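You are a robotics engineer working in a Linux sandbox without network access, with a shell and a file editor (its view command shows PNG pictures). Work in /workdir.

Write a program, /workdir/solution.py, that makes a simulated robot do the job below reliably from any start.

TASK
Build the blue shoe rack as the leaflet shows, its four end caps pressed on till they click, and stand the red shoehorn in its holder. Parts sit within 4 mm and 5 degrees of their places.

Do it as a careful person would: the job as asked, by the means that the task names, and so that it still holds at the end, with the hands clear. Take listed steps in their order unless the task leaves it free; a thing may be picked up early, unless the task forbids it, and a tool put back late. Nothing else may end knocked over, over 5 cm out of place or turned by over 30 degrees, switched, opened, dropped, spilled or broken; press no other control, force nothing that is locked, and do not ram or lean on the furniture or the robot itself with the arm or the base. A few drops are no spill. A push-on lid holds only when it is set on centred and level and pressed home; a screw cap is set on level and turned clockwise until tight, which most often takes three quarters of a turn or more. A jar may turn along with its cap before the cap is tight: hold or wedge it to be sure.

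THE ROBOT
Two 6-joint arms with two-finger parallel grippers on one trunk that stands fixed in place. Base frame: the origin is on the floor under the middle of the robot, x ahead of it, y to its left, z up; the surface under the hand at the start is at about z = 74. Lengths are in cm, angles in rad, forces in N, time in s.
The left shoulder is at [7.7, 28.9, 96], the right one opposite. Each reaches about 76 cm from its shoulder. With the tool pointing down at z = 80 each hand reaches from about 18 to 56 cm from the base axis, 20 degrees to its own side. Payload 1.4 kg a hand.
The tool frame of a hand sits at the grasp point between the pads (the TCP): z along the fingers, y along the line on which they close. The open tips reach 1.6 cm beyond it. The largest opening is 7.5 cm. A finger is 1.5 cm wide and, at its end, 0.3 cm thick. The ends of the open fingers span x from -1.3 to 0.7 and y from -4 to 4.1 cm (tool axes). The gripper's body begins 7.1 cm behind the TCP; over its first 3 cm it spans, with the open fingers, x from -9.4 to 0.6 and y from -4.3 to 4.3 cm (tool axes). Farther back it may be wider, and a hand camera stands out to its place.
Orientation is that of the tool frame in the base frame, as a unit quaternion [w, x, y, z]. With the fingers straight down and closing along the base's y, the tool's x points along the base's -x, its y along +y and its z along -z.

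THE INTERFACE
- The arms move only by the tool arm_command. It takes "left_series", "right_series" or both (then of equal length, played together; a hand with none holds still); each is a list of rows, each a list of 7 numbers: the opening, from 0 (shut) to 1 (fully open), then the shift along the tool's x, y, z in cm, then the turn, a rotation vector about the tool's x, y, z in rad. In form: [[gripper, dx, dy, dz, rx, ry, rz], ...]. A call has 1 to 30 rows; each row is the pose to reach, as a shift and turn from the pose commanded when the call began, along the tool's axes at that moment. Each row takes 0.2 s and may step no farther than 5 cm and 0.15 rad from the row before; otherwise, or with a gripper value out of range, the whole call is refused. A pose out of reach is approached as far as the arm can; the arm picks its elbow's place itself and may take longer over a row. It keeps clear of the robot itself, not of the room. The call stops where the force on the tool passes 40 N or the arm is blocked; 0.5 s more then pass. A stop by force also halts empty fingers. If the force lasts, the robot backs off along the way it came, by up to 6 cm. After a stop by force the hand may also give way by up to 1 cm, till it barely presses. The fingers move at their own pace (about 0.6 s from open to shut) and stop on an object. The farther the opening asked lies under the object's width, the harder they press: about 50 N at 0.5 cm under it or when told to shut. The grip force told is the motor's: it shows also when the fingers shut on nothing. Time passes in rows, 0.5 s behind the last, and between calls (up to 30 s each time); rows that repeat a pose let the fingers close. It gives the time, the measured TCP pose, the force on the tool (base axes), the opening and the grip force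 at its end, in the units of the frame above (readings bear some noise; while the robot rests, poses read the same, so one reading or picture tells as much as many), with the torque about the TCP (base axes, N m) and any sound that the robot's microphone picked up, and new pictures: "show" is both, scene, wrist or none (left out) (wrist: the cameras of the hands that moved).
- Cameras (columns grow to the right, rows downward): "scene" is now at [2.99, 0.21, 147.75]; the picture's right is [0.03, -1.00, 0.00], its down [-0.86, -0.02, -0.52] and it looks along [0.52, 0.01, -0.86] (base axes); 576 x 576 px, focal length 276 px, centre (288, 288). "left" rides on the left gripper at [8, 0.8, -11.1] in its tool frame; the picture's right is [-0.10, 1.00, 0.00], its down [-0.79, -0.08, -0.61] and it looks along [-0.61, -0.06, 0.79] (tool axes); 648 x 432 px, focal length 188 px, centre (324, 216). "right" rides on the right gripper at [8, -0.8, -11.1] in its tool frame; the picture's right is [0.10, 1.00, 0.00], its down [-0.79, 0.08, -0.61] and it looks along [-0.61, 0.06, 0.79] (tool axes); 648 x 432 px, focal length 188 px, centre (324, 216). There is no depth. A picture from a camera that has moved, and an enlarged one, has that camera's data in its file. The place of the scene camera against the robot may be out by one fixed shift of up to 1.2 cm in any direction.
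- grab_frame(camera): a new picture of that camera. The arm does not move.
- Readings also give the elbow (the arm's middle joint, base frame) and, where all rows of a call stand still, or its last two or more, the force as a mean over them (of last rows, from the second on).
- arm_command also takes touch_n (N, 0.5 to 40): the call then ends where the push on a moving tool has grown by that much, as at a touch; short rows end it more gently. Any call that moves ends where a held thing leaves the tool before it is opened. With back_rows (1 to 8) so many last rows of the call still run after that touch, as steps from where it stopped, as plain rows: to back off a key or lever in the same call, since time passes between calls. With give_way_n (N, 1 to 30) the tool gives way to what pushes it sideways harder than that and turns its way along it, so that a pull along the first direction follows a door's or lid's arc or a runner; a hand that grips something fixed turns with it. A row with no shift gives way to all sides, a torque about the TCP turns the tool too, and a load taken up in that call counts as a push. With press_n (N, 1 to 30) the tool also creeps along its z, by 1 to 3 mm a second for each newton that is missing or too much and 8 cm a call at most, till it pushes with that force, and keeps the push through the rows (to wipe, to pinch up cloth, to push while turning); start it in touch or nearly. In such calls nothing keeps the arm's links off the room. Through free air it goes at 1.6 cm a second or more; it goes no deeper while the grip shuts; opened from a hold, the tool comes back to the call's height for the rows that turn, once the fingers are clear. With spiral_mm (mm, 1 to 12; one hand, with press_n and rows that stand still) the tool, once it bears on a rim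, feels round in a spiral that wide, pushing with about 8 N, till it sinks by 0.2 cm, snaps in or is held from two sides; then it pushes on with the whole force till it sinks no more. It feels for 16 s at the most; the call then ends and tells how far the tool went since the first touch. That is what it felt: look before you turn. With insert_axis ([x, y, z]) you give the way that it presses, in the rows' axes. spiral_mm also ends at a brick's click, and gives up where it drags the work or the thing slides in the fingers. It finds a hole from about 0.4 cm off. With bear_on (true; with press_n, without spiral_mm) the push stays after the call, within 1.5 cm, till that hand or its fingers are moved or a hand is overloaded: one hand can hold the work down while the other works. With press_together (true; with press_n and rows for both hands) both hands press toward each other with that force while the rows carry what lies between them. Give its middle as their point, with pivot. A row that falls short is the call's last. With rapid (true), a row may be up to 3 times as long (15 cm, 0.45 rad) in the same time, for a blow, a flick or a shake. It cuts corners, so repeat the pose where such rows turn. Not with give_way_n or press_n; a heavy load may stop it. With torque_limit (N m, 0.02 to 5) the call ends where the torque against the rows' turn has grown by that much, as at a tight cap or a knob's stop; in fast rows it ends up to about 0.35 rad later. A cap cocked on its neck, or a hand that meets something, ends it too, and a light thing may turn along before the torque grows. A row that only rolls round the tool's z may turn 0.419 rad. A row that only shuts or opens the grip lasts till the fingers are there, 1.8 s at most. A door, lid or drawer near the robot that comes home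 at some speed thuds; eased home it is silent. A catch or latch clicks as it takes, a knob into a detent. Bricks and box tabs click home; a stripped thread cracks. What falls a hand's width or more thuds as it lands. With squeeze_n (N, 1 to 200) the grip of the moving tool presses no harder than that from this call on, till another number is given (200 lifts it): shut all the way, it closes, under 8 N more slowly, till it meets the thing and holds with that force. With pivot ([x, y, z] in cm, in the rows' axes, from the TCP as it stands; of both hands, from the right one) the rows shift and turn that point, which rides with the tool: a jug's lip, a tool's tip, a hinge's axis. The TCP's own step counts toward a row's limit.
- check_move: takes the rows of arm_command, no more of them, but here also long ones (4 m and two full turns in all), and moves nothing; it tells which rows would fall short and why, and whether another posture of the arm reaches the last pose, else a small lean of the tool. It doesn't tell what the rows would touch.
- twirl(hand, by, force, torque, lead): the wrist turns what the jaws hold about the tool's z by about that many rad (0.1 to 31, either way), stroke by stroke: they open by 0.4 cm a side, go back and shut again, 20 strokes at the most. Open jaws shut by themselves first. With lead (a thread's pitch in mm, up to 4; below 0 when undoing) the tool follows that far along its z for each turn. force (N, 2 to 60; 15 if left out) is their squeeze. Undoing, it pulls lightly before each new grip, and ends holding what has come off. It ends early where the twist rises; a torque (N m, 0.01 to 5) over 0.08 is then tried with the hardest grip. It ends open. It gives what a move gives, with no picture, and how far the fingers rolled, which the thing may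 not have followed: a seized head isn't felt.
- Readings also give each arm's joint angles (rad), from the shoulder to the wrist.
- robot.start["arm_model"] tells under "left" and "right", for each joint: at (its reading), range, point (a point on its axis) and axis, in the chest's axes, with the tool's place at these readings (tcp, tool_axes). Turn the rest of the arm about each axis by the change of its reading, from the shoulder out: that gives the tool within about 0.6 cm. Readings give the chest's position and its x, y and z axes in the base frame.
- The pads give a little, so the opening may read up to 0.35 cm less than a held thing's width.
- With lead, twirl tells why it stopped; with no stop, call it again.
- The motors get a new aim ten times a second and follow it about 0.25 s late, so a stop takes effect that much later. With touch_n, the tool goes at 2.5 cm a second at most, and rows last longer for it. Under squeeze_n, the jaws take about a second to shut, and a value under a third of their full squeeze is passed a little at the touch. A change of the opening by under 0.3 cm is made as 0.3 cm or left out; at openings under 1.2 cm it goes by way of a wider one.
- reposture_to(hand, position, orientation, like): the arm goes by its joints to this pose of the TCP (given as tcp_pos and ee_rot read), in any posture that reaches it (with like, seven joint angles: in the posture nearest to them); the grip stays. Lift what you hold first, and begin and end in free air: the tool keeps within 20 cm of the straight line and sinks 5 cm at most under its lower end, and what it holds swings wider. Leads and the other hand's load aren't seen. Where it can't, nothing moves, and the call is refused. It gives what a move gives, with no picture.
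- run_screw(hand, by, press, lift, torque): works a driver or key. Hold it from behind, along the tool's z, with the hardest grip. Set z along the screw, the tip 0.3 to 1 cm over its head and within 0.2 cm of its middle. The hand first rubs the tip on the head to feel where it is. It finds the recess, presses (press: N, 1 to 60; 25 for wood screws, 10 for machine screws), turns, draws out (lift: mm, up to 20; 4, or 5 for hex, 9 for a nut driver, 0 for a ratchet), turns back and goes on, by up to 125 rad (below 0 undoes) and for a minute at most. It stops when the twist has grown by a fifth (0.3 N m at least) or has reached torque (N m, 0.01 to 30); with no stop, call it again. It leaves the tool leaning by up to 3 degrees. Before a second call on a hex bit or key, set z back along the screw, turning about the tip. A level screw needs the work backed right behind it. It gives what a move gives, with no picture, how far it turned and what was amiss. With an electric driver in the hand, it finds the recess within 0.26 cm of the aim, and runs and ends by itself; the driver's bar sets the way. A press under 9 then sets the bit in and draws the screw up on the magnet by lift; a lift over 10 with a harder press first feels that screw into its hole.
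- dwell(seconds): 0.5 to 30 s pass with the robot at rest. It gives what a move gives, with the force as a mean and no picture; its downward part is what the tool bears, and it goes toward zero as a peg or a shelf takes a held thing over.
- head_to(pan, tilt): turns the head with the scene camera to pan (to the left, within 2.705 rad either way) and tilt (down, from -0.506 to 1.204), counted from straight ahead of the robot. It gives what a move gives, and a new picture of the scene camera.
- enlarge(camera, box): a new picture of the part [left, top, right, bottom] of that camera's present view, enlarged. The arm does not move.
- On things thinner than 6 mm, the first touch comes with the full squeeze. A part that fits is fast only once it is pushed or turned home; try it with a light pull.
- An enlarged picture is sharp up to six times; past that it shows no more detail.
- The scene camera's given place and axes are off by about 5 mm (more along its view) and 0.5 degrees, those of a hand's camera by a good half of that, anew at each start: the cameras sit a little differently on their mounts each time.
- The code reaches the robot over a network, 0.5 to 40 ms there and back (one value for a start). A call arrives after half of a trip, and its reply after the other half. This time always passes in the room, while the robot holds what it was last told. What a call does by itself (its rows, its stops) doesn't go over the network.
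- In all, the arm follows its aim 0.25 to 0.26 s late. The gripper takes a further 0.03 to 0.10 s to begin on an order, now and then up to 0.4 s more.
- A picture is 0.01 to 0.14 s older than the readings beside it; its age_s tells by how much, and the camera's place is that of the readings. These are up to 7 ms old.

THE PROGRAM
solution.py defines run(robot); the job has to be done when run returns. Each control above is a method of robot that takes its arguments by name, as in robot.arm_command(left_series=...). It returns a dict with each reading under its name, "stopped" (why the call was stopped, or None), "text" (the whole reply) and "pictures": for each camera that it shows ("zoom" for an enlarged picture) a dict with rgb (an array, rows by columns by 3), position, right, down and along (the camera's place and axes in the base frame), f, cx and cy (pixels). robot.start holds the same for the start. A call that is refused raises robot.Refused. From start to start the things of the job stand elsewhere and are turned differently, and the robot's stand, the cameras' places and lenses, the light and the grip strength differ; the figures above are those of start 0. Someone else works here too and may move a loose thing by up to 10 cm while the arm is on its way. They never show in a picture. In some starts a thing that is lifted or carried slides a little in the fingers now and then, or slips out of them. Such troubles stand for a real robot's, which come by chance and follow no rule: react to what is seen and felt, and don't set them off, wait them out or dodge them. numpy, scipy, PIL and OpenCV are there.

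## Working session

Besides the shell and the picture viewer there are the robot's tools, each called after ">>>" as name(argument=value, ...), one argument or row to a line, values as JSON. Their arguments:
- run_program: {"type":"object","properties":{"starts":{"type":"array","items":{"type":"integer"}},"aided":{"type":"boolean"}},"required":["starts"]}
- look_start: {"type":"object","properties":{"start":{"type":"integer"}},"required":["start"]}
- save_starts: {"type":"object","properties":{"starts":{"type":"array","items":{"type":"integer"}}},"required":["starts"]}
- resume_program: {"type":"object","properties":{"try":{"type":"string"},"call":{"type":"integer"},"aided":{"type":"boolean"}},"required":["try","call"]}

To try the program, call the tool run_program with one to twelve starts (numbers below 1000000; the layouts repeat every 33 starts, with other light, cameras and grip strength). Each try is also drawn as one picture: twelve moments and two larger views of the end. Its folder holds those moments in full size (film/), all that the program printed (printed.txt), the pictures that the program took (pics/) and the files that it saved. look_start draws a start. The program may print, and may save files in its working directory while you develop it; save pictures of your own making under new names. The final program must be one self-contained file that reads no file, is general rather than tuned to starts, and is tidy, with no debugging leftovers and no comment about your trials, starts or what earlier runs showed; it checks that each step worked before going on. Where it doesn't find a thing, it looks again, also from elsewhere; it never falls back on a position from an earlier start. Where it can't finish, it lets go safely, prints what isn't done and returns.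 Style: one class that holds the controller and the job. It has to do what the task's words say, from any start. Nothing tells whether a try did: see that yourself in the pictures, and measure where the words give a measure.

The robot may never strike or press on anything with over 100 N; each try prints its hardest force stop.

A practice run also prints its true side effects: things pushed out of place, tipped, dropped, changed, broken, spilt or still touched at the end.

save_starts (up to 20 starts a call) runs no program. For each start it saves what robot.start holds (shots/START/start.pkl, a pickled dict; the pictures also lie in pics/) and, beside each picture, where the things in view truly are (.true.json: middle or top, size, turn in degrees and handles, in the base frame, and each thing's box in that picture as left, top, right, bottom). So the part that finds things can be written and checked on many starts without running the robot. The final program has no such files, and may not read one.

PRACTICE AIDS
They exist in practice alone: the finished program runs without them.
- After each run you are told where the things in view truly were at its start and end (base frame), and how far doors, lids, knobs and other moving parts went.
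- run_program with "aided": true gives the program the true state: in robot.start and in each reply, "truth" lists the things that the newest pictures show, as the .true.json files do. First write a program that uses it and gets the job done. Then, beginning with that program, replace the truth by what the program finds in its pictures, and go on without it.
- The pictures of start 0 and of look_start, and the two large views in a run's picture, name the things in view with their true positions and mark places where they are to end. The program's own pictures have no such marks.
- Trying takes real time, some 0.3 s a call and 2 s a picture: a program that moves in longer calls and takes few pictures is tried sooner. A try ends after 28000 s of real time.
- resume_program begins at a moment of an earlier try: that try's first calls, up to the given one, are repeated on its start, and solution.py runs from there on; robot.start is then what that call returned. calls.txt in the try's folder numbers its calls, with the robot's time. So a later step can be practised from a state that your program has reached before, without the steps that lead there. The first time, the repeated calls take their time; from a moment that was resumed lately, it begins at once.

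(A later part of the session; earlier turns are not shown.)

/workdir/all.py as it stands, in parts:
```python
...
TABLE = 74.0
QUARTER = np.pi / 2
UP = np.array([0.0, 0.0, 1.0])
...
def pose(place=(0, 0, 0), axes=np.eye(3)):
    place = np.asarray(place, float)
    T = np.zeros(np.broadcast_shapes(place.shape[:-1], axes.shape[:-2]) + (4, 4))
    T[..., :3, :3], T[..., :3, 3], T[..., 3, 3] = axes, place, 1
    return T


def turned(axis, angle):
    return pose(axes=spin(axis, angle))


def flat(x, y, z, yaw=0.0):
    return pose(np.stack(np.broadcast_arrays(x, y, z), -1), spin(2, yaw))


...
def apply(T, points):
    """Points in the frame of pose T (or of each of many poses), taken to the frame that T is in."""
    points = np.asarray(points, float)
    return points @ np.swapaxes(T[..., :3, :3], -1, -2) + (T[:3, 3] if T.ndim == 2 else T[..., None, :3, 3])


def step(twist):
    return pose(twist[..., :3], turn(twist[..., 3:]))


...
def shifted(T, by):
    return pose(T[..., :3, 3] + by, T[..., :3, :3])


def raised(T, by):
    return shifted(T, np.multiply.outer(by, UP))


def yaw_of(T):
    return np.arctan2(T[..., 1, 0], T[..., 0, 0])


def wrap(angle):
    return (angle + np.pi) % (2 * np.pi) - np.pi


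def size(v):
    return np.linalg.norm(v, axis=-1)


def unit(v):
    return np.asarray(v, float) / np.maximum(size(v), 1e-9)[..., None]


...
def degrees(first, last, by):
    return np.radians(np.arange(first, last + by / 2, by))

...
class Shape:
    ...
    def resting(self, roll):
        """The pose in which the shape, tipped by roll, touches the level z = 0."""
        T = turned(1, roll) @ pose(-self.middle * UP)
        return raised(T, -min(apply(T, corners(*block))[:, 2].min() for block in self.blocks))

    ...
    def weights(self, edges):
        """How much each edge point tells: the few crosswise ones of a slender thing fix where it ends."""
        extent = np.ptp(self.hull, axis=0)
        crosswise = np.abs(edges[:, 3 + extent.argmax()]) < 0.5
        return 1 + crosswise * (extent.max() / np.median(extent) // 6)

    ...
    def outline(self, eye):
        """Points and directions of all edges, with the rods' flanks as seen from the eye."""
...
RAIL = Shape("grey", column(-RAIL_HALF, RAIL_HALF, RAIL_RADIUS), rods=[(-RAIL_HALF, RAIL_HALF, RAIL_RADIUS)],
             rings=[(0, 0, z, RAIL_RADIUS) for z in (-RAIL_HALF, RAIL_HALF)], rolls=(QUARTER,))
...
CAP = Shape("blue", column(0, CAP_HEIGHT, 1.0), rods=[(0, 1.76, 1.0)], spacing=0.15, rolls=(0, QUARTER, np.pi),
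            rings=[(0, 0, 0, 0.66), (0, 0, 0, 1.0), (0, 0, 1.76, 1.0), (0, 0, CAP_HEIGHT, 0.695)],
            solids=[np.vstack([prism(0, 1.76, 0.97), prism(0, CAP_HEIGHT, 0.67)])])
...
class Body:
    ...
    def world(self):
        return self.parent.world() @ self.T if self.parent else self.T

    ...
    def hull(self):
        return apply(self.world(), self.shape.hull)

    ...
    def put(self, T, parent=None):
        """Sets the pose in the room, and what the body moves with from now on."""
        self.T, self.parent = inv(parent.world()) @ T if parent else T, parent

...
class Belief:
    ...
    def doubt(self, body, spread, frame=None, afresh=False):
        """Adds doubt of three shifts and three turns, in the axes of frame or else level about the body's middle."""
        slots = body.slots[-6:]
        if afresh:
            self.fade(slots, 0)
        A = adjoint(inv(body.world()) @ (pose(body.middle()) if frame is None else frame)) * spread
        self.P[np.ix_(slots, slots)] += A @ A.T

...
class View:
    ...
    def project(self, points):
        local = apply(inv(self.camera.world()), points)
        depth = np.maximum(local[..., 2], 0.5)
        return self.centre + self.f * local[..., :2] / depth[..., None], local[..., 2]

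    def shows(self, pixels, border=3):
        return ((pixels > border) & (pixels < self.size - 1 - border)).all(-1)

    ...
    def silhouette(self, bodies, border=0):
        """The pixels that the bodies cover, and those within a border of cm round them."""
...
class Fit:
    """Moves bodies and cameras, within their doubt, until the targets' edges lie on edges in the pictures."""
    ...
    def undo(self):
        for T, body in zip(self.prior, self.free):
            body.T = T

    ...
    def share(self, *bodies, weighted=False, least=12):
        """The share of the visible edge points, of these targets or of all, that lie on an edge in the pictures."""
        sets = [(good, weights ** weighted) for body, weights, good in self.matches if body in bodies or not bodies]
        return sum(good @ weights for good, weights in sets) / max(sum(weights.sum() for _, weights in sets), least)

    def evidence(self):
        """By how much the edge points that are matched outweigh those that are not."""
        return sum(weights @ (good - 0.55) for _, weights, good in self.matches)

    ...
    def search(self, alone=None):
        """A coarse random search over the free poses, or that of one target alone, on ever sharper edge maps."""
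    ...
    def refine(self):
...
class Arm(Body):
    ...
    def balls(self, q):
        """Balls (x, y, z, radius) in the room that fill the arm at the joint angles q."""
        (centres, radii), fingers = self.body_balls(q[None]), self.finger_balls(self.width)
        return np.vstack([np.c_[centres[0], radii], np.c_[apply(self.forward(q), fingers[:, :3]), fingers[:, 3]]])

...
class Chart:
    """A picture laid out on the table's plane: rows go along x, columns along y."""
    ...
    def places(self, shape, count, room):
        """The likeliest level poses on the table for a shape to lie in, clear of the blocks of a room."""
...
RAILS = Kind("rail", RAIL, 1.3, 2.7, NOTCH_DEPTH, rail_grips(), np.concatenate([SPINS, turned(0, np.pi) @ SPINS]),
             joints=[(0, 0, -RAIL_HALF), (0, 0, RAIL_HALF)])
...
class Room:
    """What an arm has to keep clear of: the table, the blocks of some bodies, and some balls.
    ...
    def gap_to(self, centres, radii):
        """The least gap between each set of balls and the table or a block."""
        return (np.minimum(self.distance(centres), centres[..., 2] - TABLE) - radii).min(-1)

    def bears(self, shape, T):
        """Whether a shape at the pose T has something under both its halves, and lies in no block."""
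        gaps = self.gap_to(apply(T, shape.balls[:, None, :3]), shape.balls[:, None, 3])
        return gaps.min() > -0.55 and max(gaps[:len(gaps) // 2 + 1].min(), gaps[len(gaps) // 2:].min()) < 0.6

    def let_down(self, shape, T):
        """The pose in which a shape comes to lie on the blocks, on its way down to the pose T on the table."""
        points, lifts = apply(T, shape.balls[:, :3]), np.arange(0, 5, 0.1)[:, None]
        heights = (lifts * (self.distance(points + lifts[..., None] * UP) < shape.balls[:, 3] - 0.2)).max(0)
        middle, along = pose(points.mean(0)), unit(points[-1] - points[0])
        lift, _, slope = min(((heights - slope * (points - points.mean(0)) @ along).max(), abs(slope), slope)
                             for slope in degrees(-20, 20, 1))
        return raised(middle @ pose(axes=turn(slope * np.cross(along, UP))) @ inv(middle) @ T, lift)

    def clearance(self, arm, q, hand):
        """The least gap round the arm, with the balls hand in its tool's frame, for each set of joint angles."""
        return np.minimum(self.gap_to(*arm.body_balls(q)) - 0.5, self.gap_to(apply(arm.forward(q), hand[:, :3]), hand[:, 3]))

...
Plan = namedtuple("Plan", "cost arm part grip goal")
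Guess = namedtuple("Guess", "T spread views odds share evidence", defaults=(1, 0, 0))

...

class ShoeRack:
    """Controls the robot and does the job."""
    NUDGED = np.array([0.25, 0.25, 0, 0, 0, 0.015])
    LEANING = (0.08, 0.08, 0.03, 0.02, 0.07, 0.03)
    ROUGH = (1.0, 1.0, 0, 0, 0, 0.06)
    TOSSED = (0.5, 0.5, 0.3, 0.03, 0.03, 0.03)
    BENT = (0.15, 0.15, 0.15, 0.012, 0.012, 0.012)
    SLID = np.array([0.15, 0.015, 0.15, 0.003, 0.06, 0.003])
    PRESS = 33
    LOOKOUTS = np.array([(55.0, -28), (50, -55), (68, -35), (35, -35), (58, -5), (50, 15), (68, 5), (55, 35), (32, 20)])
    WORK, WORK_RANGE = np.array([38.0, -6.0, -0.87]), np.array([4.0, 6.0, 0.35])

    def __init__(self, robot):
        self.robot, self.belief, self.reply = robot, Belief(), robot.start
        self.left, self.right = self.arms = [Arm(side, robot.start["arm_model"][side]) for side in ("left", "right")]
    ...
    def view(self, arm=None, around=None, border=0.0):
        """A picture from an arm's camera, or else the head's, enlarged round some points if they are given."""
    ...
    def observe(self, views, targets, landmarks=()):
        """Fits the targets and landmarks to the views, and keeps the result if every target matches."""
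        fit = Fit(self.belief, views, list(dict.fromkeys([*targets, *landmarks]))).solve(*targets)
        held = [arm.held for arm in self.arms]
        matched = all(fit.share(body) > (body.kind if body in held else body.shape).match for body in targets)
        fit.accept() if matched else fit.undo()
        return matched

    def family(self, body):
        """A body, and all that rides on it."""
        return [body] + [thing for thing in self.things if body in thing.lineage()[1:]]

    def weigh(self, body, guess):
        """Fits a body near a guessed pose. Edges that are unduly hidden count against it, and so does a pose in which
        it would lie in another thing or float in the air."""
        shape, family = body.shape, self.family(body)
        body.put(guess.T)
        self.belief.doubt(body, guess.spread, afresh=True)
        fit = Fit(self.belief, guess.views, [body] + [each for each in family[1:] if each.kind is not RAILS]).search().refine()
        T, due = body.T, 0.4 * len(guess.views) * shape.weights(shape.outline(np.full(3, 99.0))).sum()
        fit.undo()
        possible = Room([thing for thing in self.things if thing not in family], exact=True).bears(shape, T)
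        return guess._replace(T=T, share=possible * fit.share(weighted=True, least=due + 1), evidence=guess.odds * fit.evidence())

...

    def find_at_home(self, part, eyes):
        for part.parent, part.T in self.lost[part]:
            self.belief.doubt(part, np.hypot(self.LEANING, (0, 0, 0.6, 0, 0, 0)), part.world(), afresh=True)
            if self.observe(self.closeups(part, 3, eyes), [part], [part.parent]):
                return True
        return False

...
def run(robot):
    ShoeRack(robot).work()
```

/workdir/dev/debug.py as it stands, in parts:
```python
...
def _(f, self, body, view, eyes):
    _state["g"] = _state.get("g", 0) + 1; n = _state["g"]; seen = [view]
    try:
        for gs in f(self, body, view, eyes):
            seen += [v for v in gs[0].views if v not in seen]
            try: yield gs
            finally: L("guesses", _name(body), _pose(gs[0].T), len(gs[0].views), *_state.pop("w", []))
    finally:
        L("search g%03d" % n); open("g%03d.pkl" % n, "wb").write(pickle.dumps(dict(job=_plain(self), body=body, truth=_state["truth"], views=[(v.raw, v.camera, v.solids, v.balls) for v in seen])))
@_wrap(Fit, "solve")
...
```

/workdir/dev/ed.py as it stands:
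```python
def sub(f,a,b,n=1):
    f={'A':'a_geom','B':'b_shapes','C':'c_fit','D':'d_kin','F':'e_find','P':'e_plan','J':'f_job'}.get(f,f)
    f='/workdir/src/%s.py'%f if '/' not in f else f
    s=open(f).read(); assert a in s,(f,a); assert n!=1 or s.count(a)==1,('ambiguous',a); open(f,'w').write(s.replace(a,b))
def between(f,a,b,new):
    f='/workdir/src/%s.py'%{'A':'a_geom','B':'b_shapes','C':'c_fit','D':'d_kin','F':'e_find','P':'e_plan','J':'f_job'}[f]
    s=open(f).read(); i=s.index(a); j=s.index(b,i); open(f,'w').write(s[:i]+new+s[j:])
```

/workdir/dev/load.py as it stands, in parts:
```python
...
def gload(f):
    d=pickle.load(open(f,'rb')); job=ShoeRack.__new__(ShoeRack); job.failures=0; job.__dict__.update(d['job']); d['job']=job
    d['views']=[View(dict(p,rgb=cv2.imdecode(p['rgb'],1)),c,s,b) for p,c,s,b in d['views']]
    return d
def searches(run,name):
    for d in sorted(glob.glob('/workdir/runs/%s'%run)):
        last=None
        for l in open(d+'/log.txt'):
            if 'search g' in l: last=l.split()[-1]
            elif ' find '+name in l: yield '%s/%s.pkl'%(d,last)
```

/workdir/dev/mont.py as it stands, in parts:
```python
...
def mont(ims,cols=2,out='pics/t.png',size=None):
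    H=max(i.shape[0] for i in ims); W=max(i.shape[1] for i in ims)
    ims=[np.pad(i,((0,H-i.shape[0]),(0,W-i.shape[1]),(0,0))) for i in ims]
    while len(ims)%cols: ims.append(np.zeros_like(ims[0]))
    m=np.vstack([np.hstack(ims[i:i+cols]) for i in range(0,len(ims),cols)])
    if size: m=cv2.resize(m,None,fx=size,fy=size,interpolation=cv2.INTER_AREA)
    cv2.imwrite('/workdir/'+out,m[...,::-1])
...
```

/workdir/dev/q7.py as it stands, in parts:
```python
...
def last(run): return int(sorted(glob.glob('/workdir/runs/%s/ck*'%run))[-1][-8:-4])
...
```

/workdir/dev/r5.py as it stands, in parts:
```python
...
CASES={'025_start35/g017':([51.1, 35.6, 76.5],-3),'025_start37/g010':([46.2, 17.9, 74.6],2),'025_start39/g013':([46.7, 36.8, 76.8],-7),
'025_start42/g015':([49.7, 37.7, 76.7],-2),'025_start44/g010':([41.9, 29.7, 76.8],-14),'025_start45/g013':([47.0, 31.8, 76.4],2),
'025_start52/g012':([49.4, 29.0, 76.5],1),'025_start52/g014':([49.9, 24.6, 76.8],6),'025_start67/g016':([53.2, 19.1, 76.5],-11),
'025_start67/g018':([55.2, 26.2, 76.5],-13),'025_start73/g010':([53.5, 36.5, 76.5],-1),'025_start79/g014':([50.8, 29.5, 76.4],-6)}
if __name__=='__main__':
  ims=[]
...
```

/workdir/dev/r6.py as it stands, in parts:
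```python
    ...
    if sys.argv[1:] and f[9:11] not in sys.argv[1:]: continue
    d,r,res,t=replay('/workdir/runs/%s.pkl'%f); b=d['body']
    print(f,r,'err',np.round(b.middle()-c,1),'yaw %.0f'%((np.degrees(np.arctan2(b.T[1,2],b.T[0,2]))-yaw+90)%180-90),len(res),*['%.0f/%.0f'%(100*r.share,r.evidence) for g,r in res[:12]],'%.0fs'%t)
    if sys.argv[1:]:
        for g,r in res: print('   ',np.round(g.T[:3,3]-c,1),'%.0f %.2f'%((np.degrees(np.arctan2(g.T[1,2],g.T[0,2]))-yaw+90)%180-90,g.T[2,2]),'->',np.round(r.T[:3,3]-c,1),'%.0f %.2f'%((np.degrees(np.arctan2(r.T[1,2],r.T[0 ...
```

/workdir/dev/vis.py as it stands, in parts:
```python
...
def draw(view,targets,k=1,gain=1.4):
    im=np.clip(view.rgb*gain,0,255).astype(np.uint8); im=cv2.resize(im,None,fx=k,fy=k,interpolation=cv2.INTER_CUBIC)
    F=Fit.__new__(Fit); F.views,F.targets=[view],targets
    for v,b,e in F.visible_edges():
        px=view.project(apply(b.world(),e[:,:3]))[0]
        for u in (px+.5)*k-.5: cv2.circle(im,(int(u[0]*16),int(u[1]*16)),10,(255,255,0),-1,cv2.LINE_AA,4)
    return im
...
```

```bash
cd /workdir/dev && cat > r7.py <<'E'
from r6 import *
rng=np.random.default_rng(1)
def ya(T,yaw): return (np.degrees(np.arctan2(T[1,2],T[0,2]))-yaw+90)%180-90
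ims=[]
for f,(c,yaw) in CASES.items():
    if f[9:11]=='35' or sys.argv[1:] and f[9:11] not in sys.argv[1:]: continue
    d=gload('/workdir/runs/%s.pkl'%f); job,b=d['job'],d['body']; vs=d['views']
    T=flat(*c[:2],TABLE,np.radians(yaw)); b.put(raised(T,2)@RAIL.resting(QUARTER))
    best={}
    for v in vs[1:]:
        px,dep=v.project(b.hull()); s=(v.shows(px)&(dep>2)).mean()-size(px.mean(0)-v.size/2)/1e4
        if s>0.45 and s>best.get(v.camera,(0,))[0]: best[v.camera]=(s,v)
    views=[v for _,v in best.values()]
    for v in views: v.left_out=v.silhouette([t for t in job.things if t.shape is RAIL],0.1)
    ground=Room(job.things,exact=True); res=[]; t0=time.time()
    for k in range(80):
        G=ground.let_down(RAIL,T@flat(*rng.normal(0,(0.7,0.5)),0,rng.normal(0,0.03))@RAIL.resting(QUARTER))
        b.put(G); job.belief.doubt(b,(0.3,0.3,0.15,0.01,0.01,0.015),afresh=True)
        fit=Fit(job.belief,views,[b]).refine(); res.append((fit.evidence(),fit.share(weighted=True),b.T,ground.bears(RAIL,b.T))); fit.undo()
    res.sort(key=lambda r:-r[0]); print(f,'%.0fs'%(time.time()-t0))
    for e,s,T,ok in res[:4]: print('   %.0f %.2f'%(e,s),ok,np.round(T[:3,3]-c,1),'%.1f %.2f'%(ya(T,yaw),T[2,2]))
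    b.put(res[0][2]); ims+=[cv2.resize(draw(views[0],[b],1,1.3),(420,420))]
mont(ims,4)
E
python3 r7.py
```

```text
025_start37/g010 3s
   231 0.82 True [ 0.2  0.1 -0.2] 0.3 0.00
   217 0.80 True [0.1 0.2 0. ] 0.4 0.00
   204 0.78 True [0.2 0.3 0.1] 0.4 0.00
   184 0.76 True [0.4 0.3 0.1] 0.3 0.00
025_start39/g013 2s
   106 0.89 True [ 0.6 -0.2  0.2] -0.4 -0.01
   100 0.92 True [ 0.3 -0.1  0. ] -1.1 0.02
   97 0.84 True [-0.4 -0.2  0.4] -0.9 0.01
   96 0.90 True [ 0.4 -0.  -0.1] -1.3 0.02
025_start42/g015 3s
   155 0.77 True [ 0.9 -0.6 -0.3] -0.4 0.03
   66 0.64 True [ 0.3 -0.6 -0.4] -0.3 0.03
   40 0.61 True [ 0.3 -0.5 -0.5] -0.6 0.04
   39 0.60 True [-0.2 -0.6 -0.3] -0.2 0.03
025_start44/g010 3s
   150 0.78 True [ 0.   0.8 -0.2] 0.1 -0.00
   124 0.74 True [-0.1  0.8 -0.2] 0.0 -0.00
   119 0.73 True [-0.2  0.9 -0.2] 0.3 -0.01
   54 0.64 True [-0.8  1.  -0.6] 0.0 -0.00
025_start45/g013 2s
   177 0.89 True [ 1.3 -0.3 -0.3] -1.0 -0.05
   123 0.79 True [ 0.7 -0.3 -0.3] -1.7 -0.02
   118 0.78 True [ 0.5 -0.3 -0.2] -1.0 -0.04
   92 0.73 True [ 0.1 -0.4 -0.2] -1.0 -0.04
025_start52/g012 3s
   216 0.81 True [-0.3 -0.3 -0.3] -0.6 0.04
   213 0.81 True [-0.3 -0.3 -0.3] -0.6 0.04
   213 0.81 True [-0.3 -0.3 -0.3] -0.6 0.04
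   124 0.72 True [-0.8 -0.4 -0.5] -0.5 0.04
025_start52/g014 3s
   193 0.78 True [-0.1 -0.3 -0.1] 0.1 0.00
   187 0.77 True [ 0.1 -0.3 -0.5] 0.3 -0.00
   129 0.70 True [-0.  -0.8 -0.3] 0.4 -0.00
   105 0.67 True [-0.1 -0.6 -0.4] 0.4 -0.00
025_start67/g016 3s
   99 0.66 True [-0.  -0.5 -0.5] -0.2 0.04
   89 0.65 True [-0.8 -0.3 -0.3] -0.1 0.04
   89 0.65 True [-0.1 -0.5 -0.5] -0.1 0.04
   53 0.61 True [ 0.5 -0.6 -0.5] -0.2 0.04
025_start67/g018 3s
   232 0.84 True [-0.5 -0.4 -0.3] -0.6 -0.04
   205 0.80 True [-0.6 -0.3 -0.2] -0.6 -0.04
   150 0.74 True [-0.7 -0.6 -0.4] -0.4 -0.04
   141 0.73 True [-0.2 -0.4 -0.4] -0.8 -0.03
025_start73/g010 2s
   50 0.65 True [-0.6  0.6 -0.4] 0.8 0.01
   42 0.65 True [-0.7 -0.3 -0.1] 0.3 0.02
   40 0.63 True [-0.1  0.1 -0.2] 0.0 0.04
   35 0.62 True [-0.6  0.  -0.1] -0.1 0.03
025_start79/g014 3s
   151 0.78 True [ 0.1 -0.5  0.1] -0.8 -0.04
   132 0.75 True [-0.1 -0.5 -0. ] -0.6 -0.05
   119 0.73 True [ 0.3 -0.5 -0.1] -0.6 -0.05
   83 0.68 True [-0.3 -0.4 -0.1] -0.8 -0.04
```

View /workdir/pics/t.png

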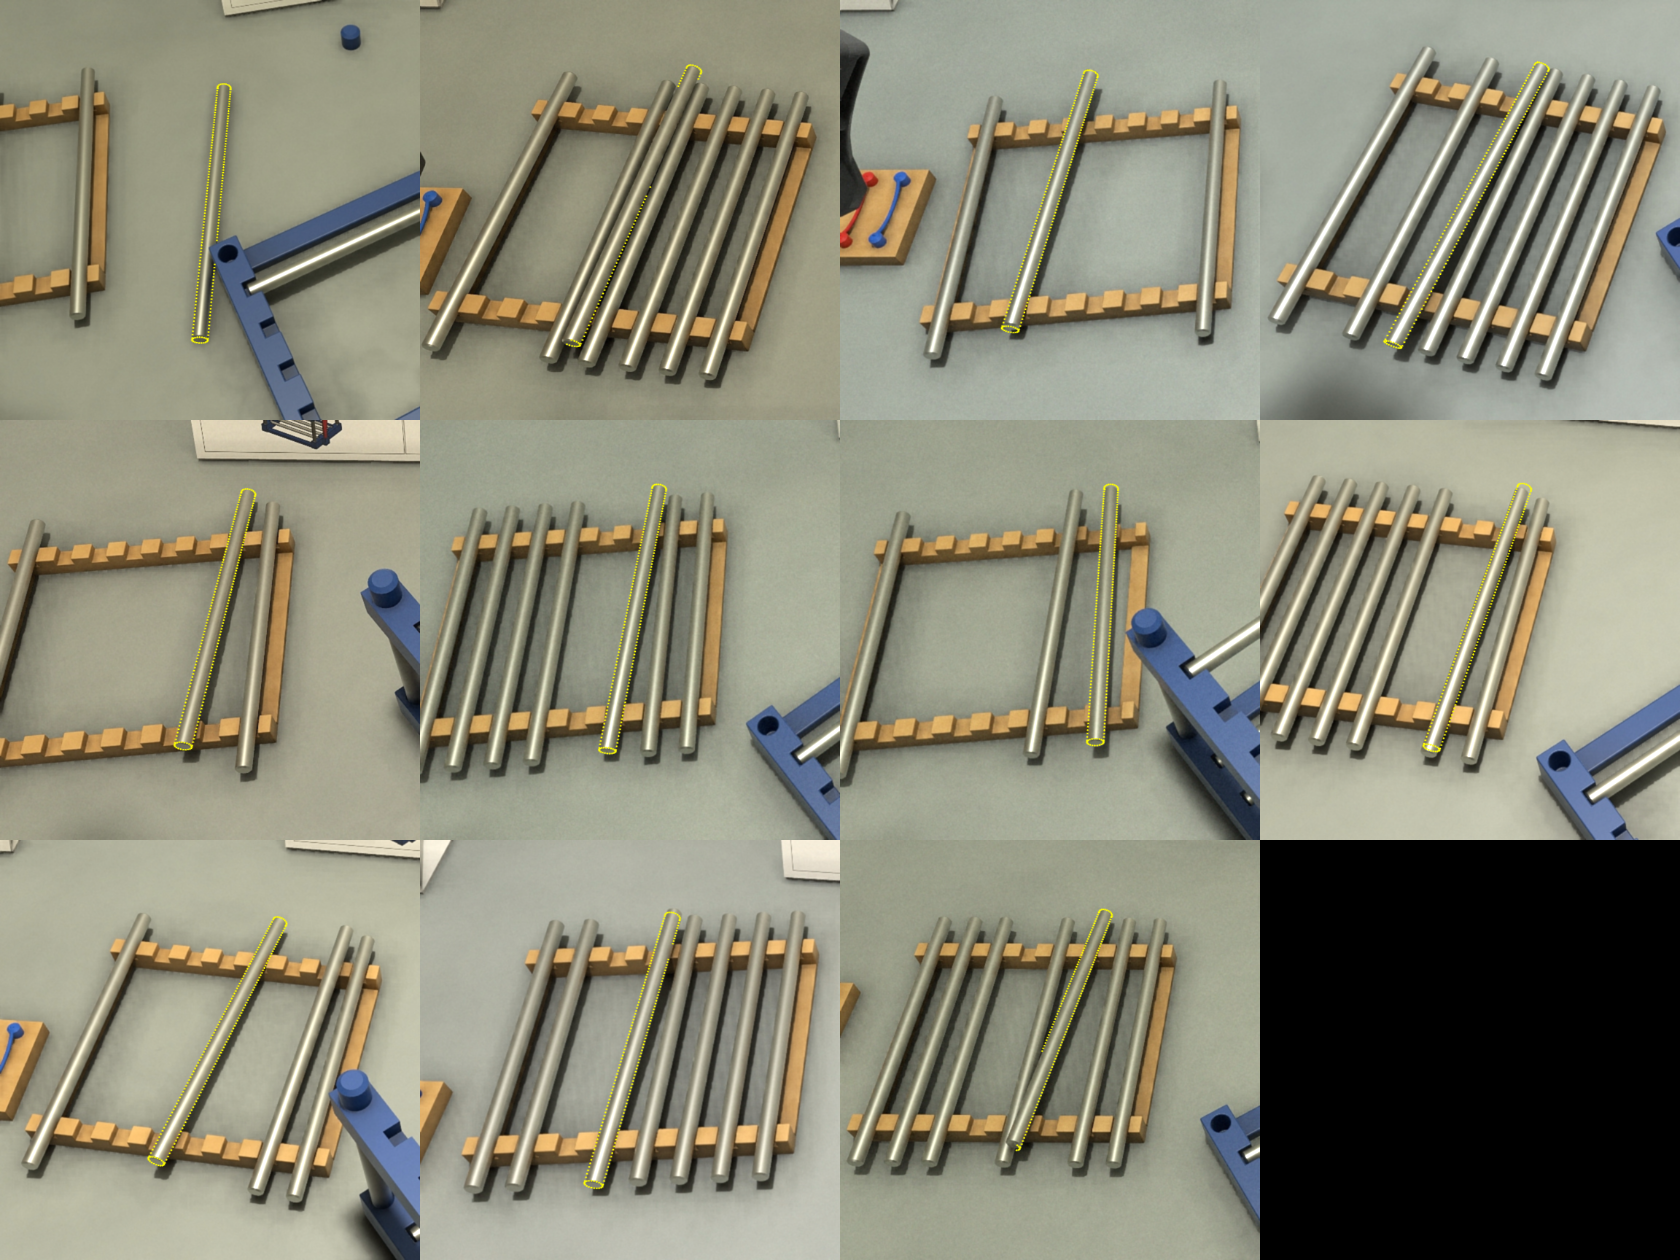

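```bash
cd /workdir/dev && cat > /tmp/e.py <<'E'
from ed import *
between('P','    def let_down(self','    def clearance(self','''    def let_down(self, shape, T):
        """The pose in which a shape comes to lie on the table or the blocks, straight over or under the pose T."""
        points, radii, lifts = apply(T, shape.balls[:, :3]), shape.balls[:, 3], np.arange(-5, 5, 0.1)[:, None]
        blocked = self.gap_to((points + lifts[..., None] * UP)[..., None, :], radii[:, None]) < -0.1
        heights, middle = np.where(blocked, lifts + 0.1, -5).max(0), points.mean(0)
        along = unit((points[-1] - points[0]) * [1, 1, 0])
        lift, _, slope = min(((heights - slope * (points - middle) @ along).max(), abs(slope), slope) for slope in degrees(-20, 20, 1))
        return moved(T, middle, np.r_[lift * UP, slope * np.cross(along, UP)])

''')
sub('A','''def yaw_of(T):''','''def moved(T, point, twist):
    """The pose T, turned about a point and shifted, in the room's axes."""
    return pose(point) @ step(twist) @ shifted(T, -point)


def yaw_of(T):''')
between('J','    def weigh(self','    def find_at_home(self','''    def weigh(self, body, guess, ground):
        """Fits a body near a guessed pose. Edges that are unduly hidden count against it, and so does a pose in which
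        it would lie in the ground or float over it."""
        shape = body.shape
        body.put(guess.T)
        self.belief.doubt(body, guess.spread, afresh=True)
        fit = Fit(self.belief, guess.views, [body] + [each for each in self.family(body)[1:] if each.kind is not RAILS])
        (fit if guess.spread is self.FINE else fit.search()).refine()
        T, due = body.T, 0.4 * len(guess.views) * shape.weights(shape.outline(np.full(3, 99.0))).sum()
        fit.undo()
        if not ground.bears(shape, T):
            return guess._replace(share=0, evidence=-np.inf)
        return guess._replace(T=T, share=fit.share(weighted=True, least=due + 1), evidence=guess.odds * fit.evidence())

    def guesses(self, body, place, ray, views, ground):
        """The poses in which a body may lie that is seen along a ray at a place: there on the table, or nearer on other things."""
        shape = body.shape
        for roll, lift in itertools.product(shape.rolls, [0] if body in self.holders else np.arange(0, 4.5, 0.5)):
            for yaw in degrees(0, 360, 45 if shape is CAP and roll == QUARTER else 180)[1:]:
                T = shifted(place, lift * (ray / ray[2] - UP)) @ turned(2, yaw) @ shape.resting(roll)
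                borne, odds = ground.let_down(shape, T), 1 - 0.08 * (roll != 0)
                if not lift:
                    yield Guess(T, self.ROUGH, views, odds)
                elif abs(apply(borne, shape.middle)[2] - apply(T, shape.middle)[2] - lift) < min(0.9, lift - 0.2):
                    yield Guess(borne, self.TOSSED, views, 0.85 * odds)

    def candidates(self, body, view, eyes):
        """The best fit to close-ups at each place where a view hints at a body.

        The faint outline of a steel rod lies beside strong glints and shadows, so its fit gets many more starts.
        """
        shape, others = body.shape, [thing for thing in self.things if thing not in self.family(body)]
        ground = Room(others, exact=True)
        for place in Chart(view, others + self.scenery).places(shape, 4, Room(self.scenery)):
            body.put(ground.let_down(shape, place @ shape.resting(shape.rolls[0])))
            views = self.closeups(body, 5, eyes)
            for each in views:
                each.left_out = each.silhouette([thing for thing in others if thing.shape is shape], 0.1)
            guesses = list(self.guesses(body, place, view.camera.world()[:3, 3] - body.middle(), views, ground))
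            best = likeliest(self.weigh(body, guess, ground) for guess in guesses)
            for k in range(200 * (shape.colour == "grey")):
                start, scale = (guesses[k % len(guesses)], 1) if k < 100 else (best, Fit.rng.uniform(0.2, 1))
                T = moved(start.T, apply(start.T, shape.middle), scale * Fit.rng.normal(0, (0.7, 0.7, 0, 0, 0, 0.03)))
                best = likeliest([best, self.weigh(body, start._replace(T=ground.let_down(shape, T), spread=self.FINE), ground)])
            yield best

    def find(self, body, view, eyes):
        """Searches a view of the table for a body."""
        least, best = 0.72 if body.shape.colour == "grey" else body.shape.match, Guess(body.world(), self.ROUGH, [])
        for guess in self.candidates(body, view, eyes):
            if guess.share > least:
                best = likeliest([best, guess])
            if guess.share > max(0.78, least + 0.13):
                break
        body.put(best.T)
        self.belief.doubt(body, best.spread, afresh=True)
        return self.observe(best.views, [body], [each for each in self.family(body) if each.kind is not RAILS])

''')
sub('J','defaults=(1, 0, 0))','defaults=(1, 0, -np.inf))')
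sub('J','''class ShoeRack:''','''def likeliest(guesses):
    return max(guesses, key=lambda guess: guess.evidence)


class ShoeRack:''')
sub('J','''    TOSSED = (0.5, 0.5, 0.3, 0.03, 0.03, 0.03)
''','''    TOSSED = (0.8, 0.8, 0.4, 0.05, 0.05, 0.05)
    FINE = (0.3, 0.3, 0.15, 0.01, 0.01, 0.015)
''')
E
PYTHONPATH=. python3 /tmp/e.py
cat > r6.py <<'E'
from r5 import *
def ya(T,yaw): return (np.degrees(np.arctan2(T[1,2],T[0,2]))-yaw+90)%180-90
def replay(f,every=False):
    d=gload(f); job=d['job']; vs=d['views']; body=d['body']
    def closeups(b,border,eyes):
        best={}
        for v in vs[1:]:
            px,dep=v.project(apply(b.world(),b.shape.balls[:,:3])); s=(v.shows(px)&(dep>2)).mean()-size(px.mean(0)-v.size/2)/1e4
            if s>0.4 and s>best.get(v.camera,(0,))[0]: best[v.camera]=(s,v)
        return [v for _,v in best.values()]
    job.closeups=closeups; res=[]
    def cands(*a):
        gs=ShoeRack.candidates(job,*a)
        if every: gs=list(gs); res.extend(gs)
        for g in gs:
            if not every: res.append(g)
            yield g
    job.candidates=cands
    t=time.time(); r=job.find(body,vs[0],[None]); return d,r,res,time.time()-t
if __name__=='__main__':
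  for f,(c,yaw) in CASES.items():
    if sys.argv[1:] and f[9:11] not in sys.argv[1:]: continue
    d,r,res,t=replay('/workdir/runs/%s.pkl'%f,True); b=d['body']
    print(f,r,'err',np.round(b.middle()-c,1),'yaw %.0f'%ya(b.T,yaw),*['%s%.0f/%.0f/%d'%('*'*int(size(g.T[:3,3]-c)<2.5),100*g.share,g.evidence,len(g.views)) for g in res],'%.0fs'%t)
E
(python3 r6.py 35 37 39 42 44 45 > /tmp/a.txt & python3 r6.py 52 67 73 79; wait; cat /tmp/a.txt)
```

```text
025_start52/g012 True err [-0.4 -0.4 -0.1] yaw -0 *85/231/3 68/55/3 50/-14/2 52/-18/3 91s
025_start52/g014 True err [-0.8  3.9 -0.3] yaw -4 87/209/3 26/-43/3 71/64/3 *90/273/3 90s
025_start67/g016 True err [-0.8 -0.5  0.1] yaw -0 *81/185/3 30/-105/3 28/-31/3 61/61/2 81s
025_start67/g018 True err [-0.5 -0.5 -0.1] yaw -1 *92/280/3 89/283/3 47/-14/2 73/51/2 86s
025_start73/g010 True err [-0.8  0.3  0.2] yaw 0 63/22/2 *87/145/2 42/-37/2 15/-115/2 53s
025_start79/g014 True err [-1.3 -0.4  0.2] yaw -1 *75/94/3 57/11/3 43/-55/3 33/-98/3 40s
025_start35/g017 True err [-17.9 -43.8   1.7] yaw -47 76/65/2 45/16/2 *0/0/0 0/0/0 31s
025_start37/g010 True err [ 0.3  0.2 -0.3] yaw 0 *83/225/3 67/51/3 60/42/3 66/38/3 80s
025_start39/g013 True err [ 0.4 -0.1 -0. ] yaw -1 *74/99/3 42/-37/2 38/-64/3 46/-28/2 72s
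025_start42/g015 True err [ 1.  -0.8  0. ] yaw 0 76/48/2 *88/190/3 46/14/2 68/34/2 71s
025_start44/g010 True err [-0.1  0.7 -0. ] yaw 0 *90/175/3 48/-42/3 *69/38/2 45/-28/2 76s
025_start45/g013 True err [ 1.2 -0.4 -0.1] yaw -1 *89/139/2 73/76/3 55/22/3 66/32/2 68s
```

```bash
cd /workdir/dev && cat > /tmp/e.py <<'E'
from ed import *
between('P','''        along = unit((points[-1]''','''    def clearance(self''','''        along, slopes = unit((points[-1] - points[0]) * [1, 1, 0]), degrees(-20, 20, 0.5)
        rises = (heights - np.outer(slopes, (points - middle) @ along)).max(1)
        k = np.argmin(rises + 0.1 * np.abs(slopes))
        return moved(T, middle, np.r_[rises[k] * UP, slopes[k] * np.cross(along, UP)])

''')
E
PYTHONPATH=. python3 /tmp/e.py; python3 -c "
from r6 import *
import cProfile,pstats
cProfile.run('replay(\"/workdir/runs/025_start44/g010.pkl\")','/tmp/p'); pstats.Stats('/tmp/p').sort_stats('cumtime').print_stats(18)" | cut -c1-130 | tail -22
```

```text
   ncalls  tottime  percall  cumtime  percall filename:lineno(function)
        1    0.000    0.000   13.612   13.612 {built-in method builtins.exec}
        1    0.000    0.000   13.612   13.612 <string>:1(<module>)
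        1    0.000    0.000   13.612   13.612 /workdir/dev/r6.py:3(replay)
        1    0.000    0.000   13.521   13.521 all.py:1405(find)
        2    0.013    0.006   13.469    6.734 all.py:1385(candidates)
        2    0.000    0.000   13.469    6.734 /workdir/dev/r6.py:12(cands)
      210    0.008    0.000   12.614    0.060 all.py:1359(weigh)
      211    0.288    0.001    9.529    0.045 all.py:621(refine)
     2771    0.090    0.000    7.130    0.003 all.py:542(visible_edges)
     2080    2.093    0.001    6.523    0.003 all.py:461(hidden)
8031/7148    0.004    0.000    2.873    0.000 {built-in method builtins.max}
      202    0.000    0.000    2.870    0.014 all.py:1157(likeliest)
       11    0.000    0.000    2.869    0.261 all.py:1398(<genexpr>)
       10    0.332    0.033    2.401    0.240 all.py:573(search)
    51976    0.939    0.000    1.707    0.000 all.py:465(behind)
   369653    1.662    0.000    1.662    0.000 {method 'reduce' of 'numpy.ufunc' objects}
      179    1.033    0.006    1.125    0.006 all.py:435(edge_maps)
     1899    0.234    0.000    1.052    0.001 all.py:602(nearby_edges)
```

```bash
cd /workdir/dev && cat > /tmp/e.py <<'E'
from ed import *
between('J','    def candidates(self','    def find_at_home(self','''    def shake(self, body, starts, ground):
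        """The best of many fits near some guesses, as the faint outline of a steel rod lies beside strong glints and shadows."""
        best = self.weigh(body, starts[0], ground)
        for k in range(200):
            if k < 100 or best.share > 0.6:
                start, scale = (starts[k % len(starts)], 1) if k < 100 else (best, Fit.rng.uniform(0.2, 1))
                T = moved(start.T, apply(start.T, body.shape.middle), scale * Fit.rng.normal(0, (0.7, 0.7, 0, 0, 0, 0.03)))
                best = likeliest([best, self.weigh(body, start._replace(T=ground.let_down(body.shape, T), spread=self.FINE), ground)])
        return best._replace(share=(best.share - 0.1) * (best.evidence > 80))

    def candidates(self, body, view, eyes):
        """The best fit to close-ups at each place where a view hints at a body."""
        shape, others = body.shape, [thing for thing in self.things if thing not in self.family(body)]
        ground = Room(others, exact=True)
        for place in Chart(view, others + self.scenery).places(shape, 4, Room(self.scenery)):
            body.put(ground.let_down(shape, place @ shape.resting(shape.rolls[0])))
            views = self.closeups(body, 5, eyes)
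            for each in views:
                each.left_out = each.silhouette([thing for thing in others if thing.shape is shape], 0.1)
            guesses = list(self.guesses(body, place, view.camera.world()[:3, 3] - body.middle(), views, ground))
            if shape.colour == "grey":
                yield self.shake(body, guesses, ground)
            else:
                yield likeliest(self.weigh(body, guess, ground) for guess in guesses)

    def find(self, body, view, eyes):
        """Searches a view of the table for a body."""
        best = Guess(body.world(), self.ROUGH, [])
        for guess in self.candidates(body, view, eyes):
            if guess.share > body.shape.match:
                best = likeliest([best, guess])
            if guess.share > 0.76:
                break
        body.put(best.T)
        self.belief.doubt(body, best.spread, afresh=True)
        return self.observe(best.views, [body], [each for each in self.family(body) if each.kind is not RAILS])

''')
E
PYTHONPATH=. python3 /tmp/e.py
cat > g5.py <<'E'
from r6 import *
# replay searches, compare with what the run found
for d in sorted(glob.glob('/workdir/runs/%s'%sys.argv[1])):
    for l in open(d+'/log.txt'):
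        if 'search g' in l: last=l.split()[-1]
        m=re.search(r' find (\w+)\((\S+) (\S+) (\S+)\|(\S+)\).*=> (\w+)',l)
        if m and m[1] in sys.argv[3:] and int(last[1:])>=int(sys.argv[2]):
            dd,r,res,t=replay('%s/%s.pkl'%(d,last)); b=dd['body']; old=np.array([float(m[k]) for k in (2,3,4)])
            same=str(r)==m[6] and (not r or size(b.T[:3,3]-old)<0.5 and (m[1]=='CAP' or abs(wrap(yaw_of(b.T)-np.radians(float(m[5]))))<0.1 or m[1]=='TRAY'))
            if same: print('.',end='',flush=True)
            else: print('\n',d[14:],last,m[0],'NOW',r,ps(b.T),*['%.0f/%.0f'%(100*g.share,g.evidence) for g in res],'%.0fs'%t,flush=True)
E
(timeout 560 python3 g5.py '025*' 10 FRAME FOOT CAP > /tmp/a.txt & timeout 560 python3 g5.py '024*' 0 FRAME FOOT CAP TRAY STAND; wait; cat /tmp/a.txt)
```

```text
.....................................................................................................................................................................................
```

```bash
cd /workdir && grep -v -E "checkpoint|^ *[0-9]+ +miss |cmd |guesses|search g|path " runs/025_start39/log.txt | awk '$1>=1345' | grep -v -E "obs.*OK (FOOT|TRAY|STAND) [0-9./]+ moved" | sed -E 's/ +/ /g' | cut -c1-190 | head -120 | awk 'NR>28'
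```

```text
1393 find RAIL(34.1 -9.0 77.1|-32) => True
1393 fit_part rail(0.0 6.0 17.8|0) c940
1393 handiness RAIL(46.6 35.7 74.6|172) => inf
1393 stopover RAIL(46.6 35.7 74.6|172) => Plan(inf None RAIL@None ->None)
1393 handiness RAIL(34.1 -9.0 77.1|-32) => inf
1393 stopover RAIL(34.1 -9.0 77.1|-32) => Plan(inf None RAIL@None ->None)
1393 next_move (43.7 -0.4 91.8|-50) => Plan(inf None RAIL@None ->None)
1393 next_move (43.7 -0.4 91.8|-50) => Plan(2.6 left RAIL@(47.4 47.9 76.5|h-6 t25 l15) ->(43.7 -0.4 91.8|-50))
1393 pick Plan(2.6 left RAIL@(47.4 47.9 76.5|h-6 t25 l15) ->(43.7 -0.4 91.8|-50)) c940
1421 settle x2 [-0.1 0.02 -0.08]
1429 settle x2 [ 0.06 0.04 -0.05]
1430 fingers 0 -> 1.2 F [-2.3 -1.2 2.4]
1432 insert left rail(0.0 6.0 17.8|0) c951
1446 obs#238 OK FOOT 0.88/1419 RAIL 0.90/517 POST 0.00/0 moved 0.06 0.16 | RAIL err [ 0.06 -0.13 0.08]
1456 settle x2 [-0.05 -0.06 -0.18 0.01 -0.01 -0.14]
1456 obs#239 OK FOOT 0.89/1558 RAIL 0.91/524 POST 0.00/0 moved 0.10 0.02 | RAIL err [ 0.04 -0.14 -0. ]
1465 LOWER rail from [-0.03 -0.04 0.02 -0.01 -0.03 0.16] got 1.36 of 1.3 trail [-0.05 0.02 -0.05] F [ 5.1 -4.5 1.3] -> [-0.1 -1.8 1.6]
1465 obs#240 OK FOOT 0.89/1679 RAIL 0.92/469 POST 0.00/0 moved 0.03 0.05 | RAIL err [ 0.13 -0.2 0.09]
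1465 let_go left FOOT(39.1 -4.3 74.0|-50) c971
1468 fingers 2.3 -> 2.28 F [-5.3 4.5 -2. ]
1470 obs#241 OK FOOT 0.89/1709 RAIL 0.94/574 POST 0.00/0 moved 0.08 0.07 | RAIL err [ 0.05 -0.2 0.09]
1470 fit_part rail(0.0 2.0 17.8|0) c977
1470 handiness RAIL(46.2 35.7 74.6|172) => inf
1470 stopover RAIL(46.2 35.7 74.6|172) => Plan(inf None RAIL@None ->None)
1470 handiness RAIL(34.1 -9.0 77.0|-30) => inf
1470 stopover RAIL(34.1 -9.0 77.0|-30) => Plan(inf None RAIL@None ->None)
1470 next_move (40.6 -3.0 91.8|-50) => Plan(inf None RAIL@None ->None)
1470 next_move (40.6 -3.0 91.8|-50) => Plan(7.7 left RAIL@(45.7 35.8 77.3|h-6 t20 l0) ->(40.6 -3.0 91.8|-50))
1470 pick Plan(7.7 left RAIL@(45.7 35.8 77.3|h-6 t20 l0) ->(40.6 -3.0 91.8|-50)) c977
1483 settle x1 [0.02 0.03 0.25]
1485 obs#243 FAIL TRAY 0.55/895 moved 0.00 
1485 obs#244 FAIL TRAY 0.58/895 moved 0.00 
1485 obs#245 FAIL TRAY 0.58/895 moved 0.00 
1488 fingers 2.7 -> 2.68 F [-4.8 -0.4 2.5]
1490 lose RAIL(46.1 35.8 76.0|91) c985
1490 !! Setback the rail is not where it was
1490 !! Setback the rail is not where it was
1490 review c985
1498 obs#249 OK RAIL 0.88/182 moved 0.04 | RAIL err [ 0.18 -0.02 -1.35]
1498 obs#250 OK RAIL 0.91/78 moved 0.10 | RAIL err [-0.61 -0.66 0.07]
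1498 inspect c992
1498 INSPECT 3 FO 0.93 RA 0.97 RA 0.99 RA 0.92 RA 0.89 PO 0.99 PO 0.98 PO 0.96 PO 0.96 FR 0.96 FR 0.95 RA 0.87
1498 scan None c995
1498 obs#251 OK RAIL 0.87/424 TRAY 0.72/2614 moved 0.16 | RAIL err [ 0.32 -0.1 0.01]
1498 fit_part rail(0.0 2.0 17.8|0) c999
1498 handiness RAIL(46.2 35.7 74.6|172) => inf
1498 stopover RAIL(46.2 35.7 74.6|172) => Plan(inf None RAIL@None ->None)
1498 handiness RAIL(34.1 -8.9 77.0|-6) => inf
1498 stopover RAIL(34.1 -8.9 77.0|-6) => Plan(inf None RAIL@None ->None)
1498 next_move (40.7 -3.0 91.8|-50) => Plan(inf None RAIL@None ->None)
1498 next_move (40.7 -3.0 91.8|-50) => Plan(7.7 left RAIL@(45.8 35.6 77.3|h-7 t20 l0) ->(40.7 -3.0 91.8|-50))
1498 pick Plan(7.7 left RAIL@(45.8 35.6 77.3|h-7 t20 l0) ->(40.7 -3.0 91.8|-50)) c999
1514 settle x1 [-0.06 0.15 -0.04]
1516 obs#253 FAIL TRAY 0.54/880 moved 0.00 
1516 obs#254 FAIL TRAY 0.55/884 moved 0.00 
1516 obs#255 FAIL TRAY 0.55/885 moved 0.00 
1518 fingers 2.7 -> 2.68 F [-3.8 -0.8 1.6]
1520 lose RAIL(46.3 35.7 76.0|-5) c1007
1520 !! Setback the rail is not where it was
1520 !! Setback the rail is not where it was
1520 review c1007
1528 obs#259 OK RAIL 0.88/182 moved 0.00 | RAIL err [ 0.17 -0.02 -1.35]
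1528 obs#260 OK RAIL 0.91/78 moved 0.01 | RAIL err [-0.61 -0.65 0.05]
1528 inspect c1014
1528 INSPECT 3 FO 0.92 RA 0.98 RA 0.98 RA 0.89 RA 0.90 PO 1.00 PO 0.98 PO 0.95 PO 0.97 FR 0.95 FR 0.95 RA 0.87
1528 scan None c1017
1528 obs#261 OK RAIL 0.85/421 TRAY 0.73/2617 moved 0.01 | RAIL err [ 0.32 -0.11 0. ]
1528 fit_part rail(0.0 2.0 17.8|0) c1021
1528 handiness RAIL(46.1 35.7 74.6|172) => inf
1528 stopover RAIL(46.1 35.7 74.6|172) => Plan(inf None RAIL@None ->None)
1528 handiness RAIL(34.1 -8.8 76.9|90) => inf
1528 stopover RAIL(34.1 -8.8 76.9|90) => Plan(inf None RAIL@None ->None)
1528 next_move (40.7 -3.0 91.8|-50) => Plan(inf None RAIL@None ->None)
1528 next_move (40.7 -3.0 91.8|-50) => Plan(7.7 left RAIL@(45.8 35.7 77.3|h-7 t20 l0) ->(40.7 -3.0 91.8|-50))
1528 pick Plan(7.7 left RAIL@(45.8 35.7 77.3|h-7 t20 l0) ->(40.7 -3.0 91.8|-50)) c1021
1544 settle x1 [-0.03 0.17 0.08]
1546 obs#263 FAIL TRAY 0.57/885 moved 0.00 
1546 obs#264 FAIL TRAY 0.57/881 moved 0.00 
1546 obs#265 FAIL TRAY 0.58/882 moved 0.00 
1548 fingers 2.7 -> 2.68 F [-5.1 -1.3 0.6]
1550 lose RAIL(46.3 35.7 76.0|-5) c1029
1550 !! Setback the rail is not where it was
1550 !! Setback the rail is not where it was
1550 review c1029
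1558 obs#269 OK RAIL 0.89/182 moved 0.01 | RAIL err [ 0.16 -0.02 -1.35]
1558 obs#270 OK RAIL 0.89/81 moved 0.01 | RAIL err [-0.6 -0.66 0.04]
1558 inspect c1036
1558 INSPECT 3 FO 0.93 RA 0.98 RA 0.97 RA 0.92 RA 0.91 PO 0.99 PO 0.97 PO 0.94 PO 0.97 FR 0.95 FR 0.96 RA 0.88
1558 scan None c1039
1558 obs#271 OK RAIL 0.79/426 TRAY 0.72/2627 moved 0.11 | RAIL err [ 0.21 -0.07 -0.01]
1558 fit_part rail(0.0 2.0 17.8|0) c1043
1558 next_move (40.7 -3.0 91.8|-50) => Plan(7.4 right RAIL@(33.7 -9.1 77.4|h-50 t45 l45) ->(40.7 -3.0 91.8|-50))
```

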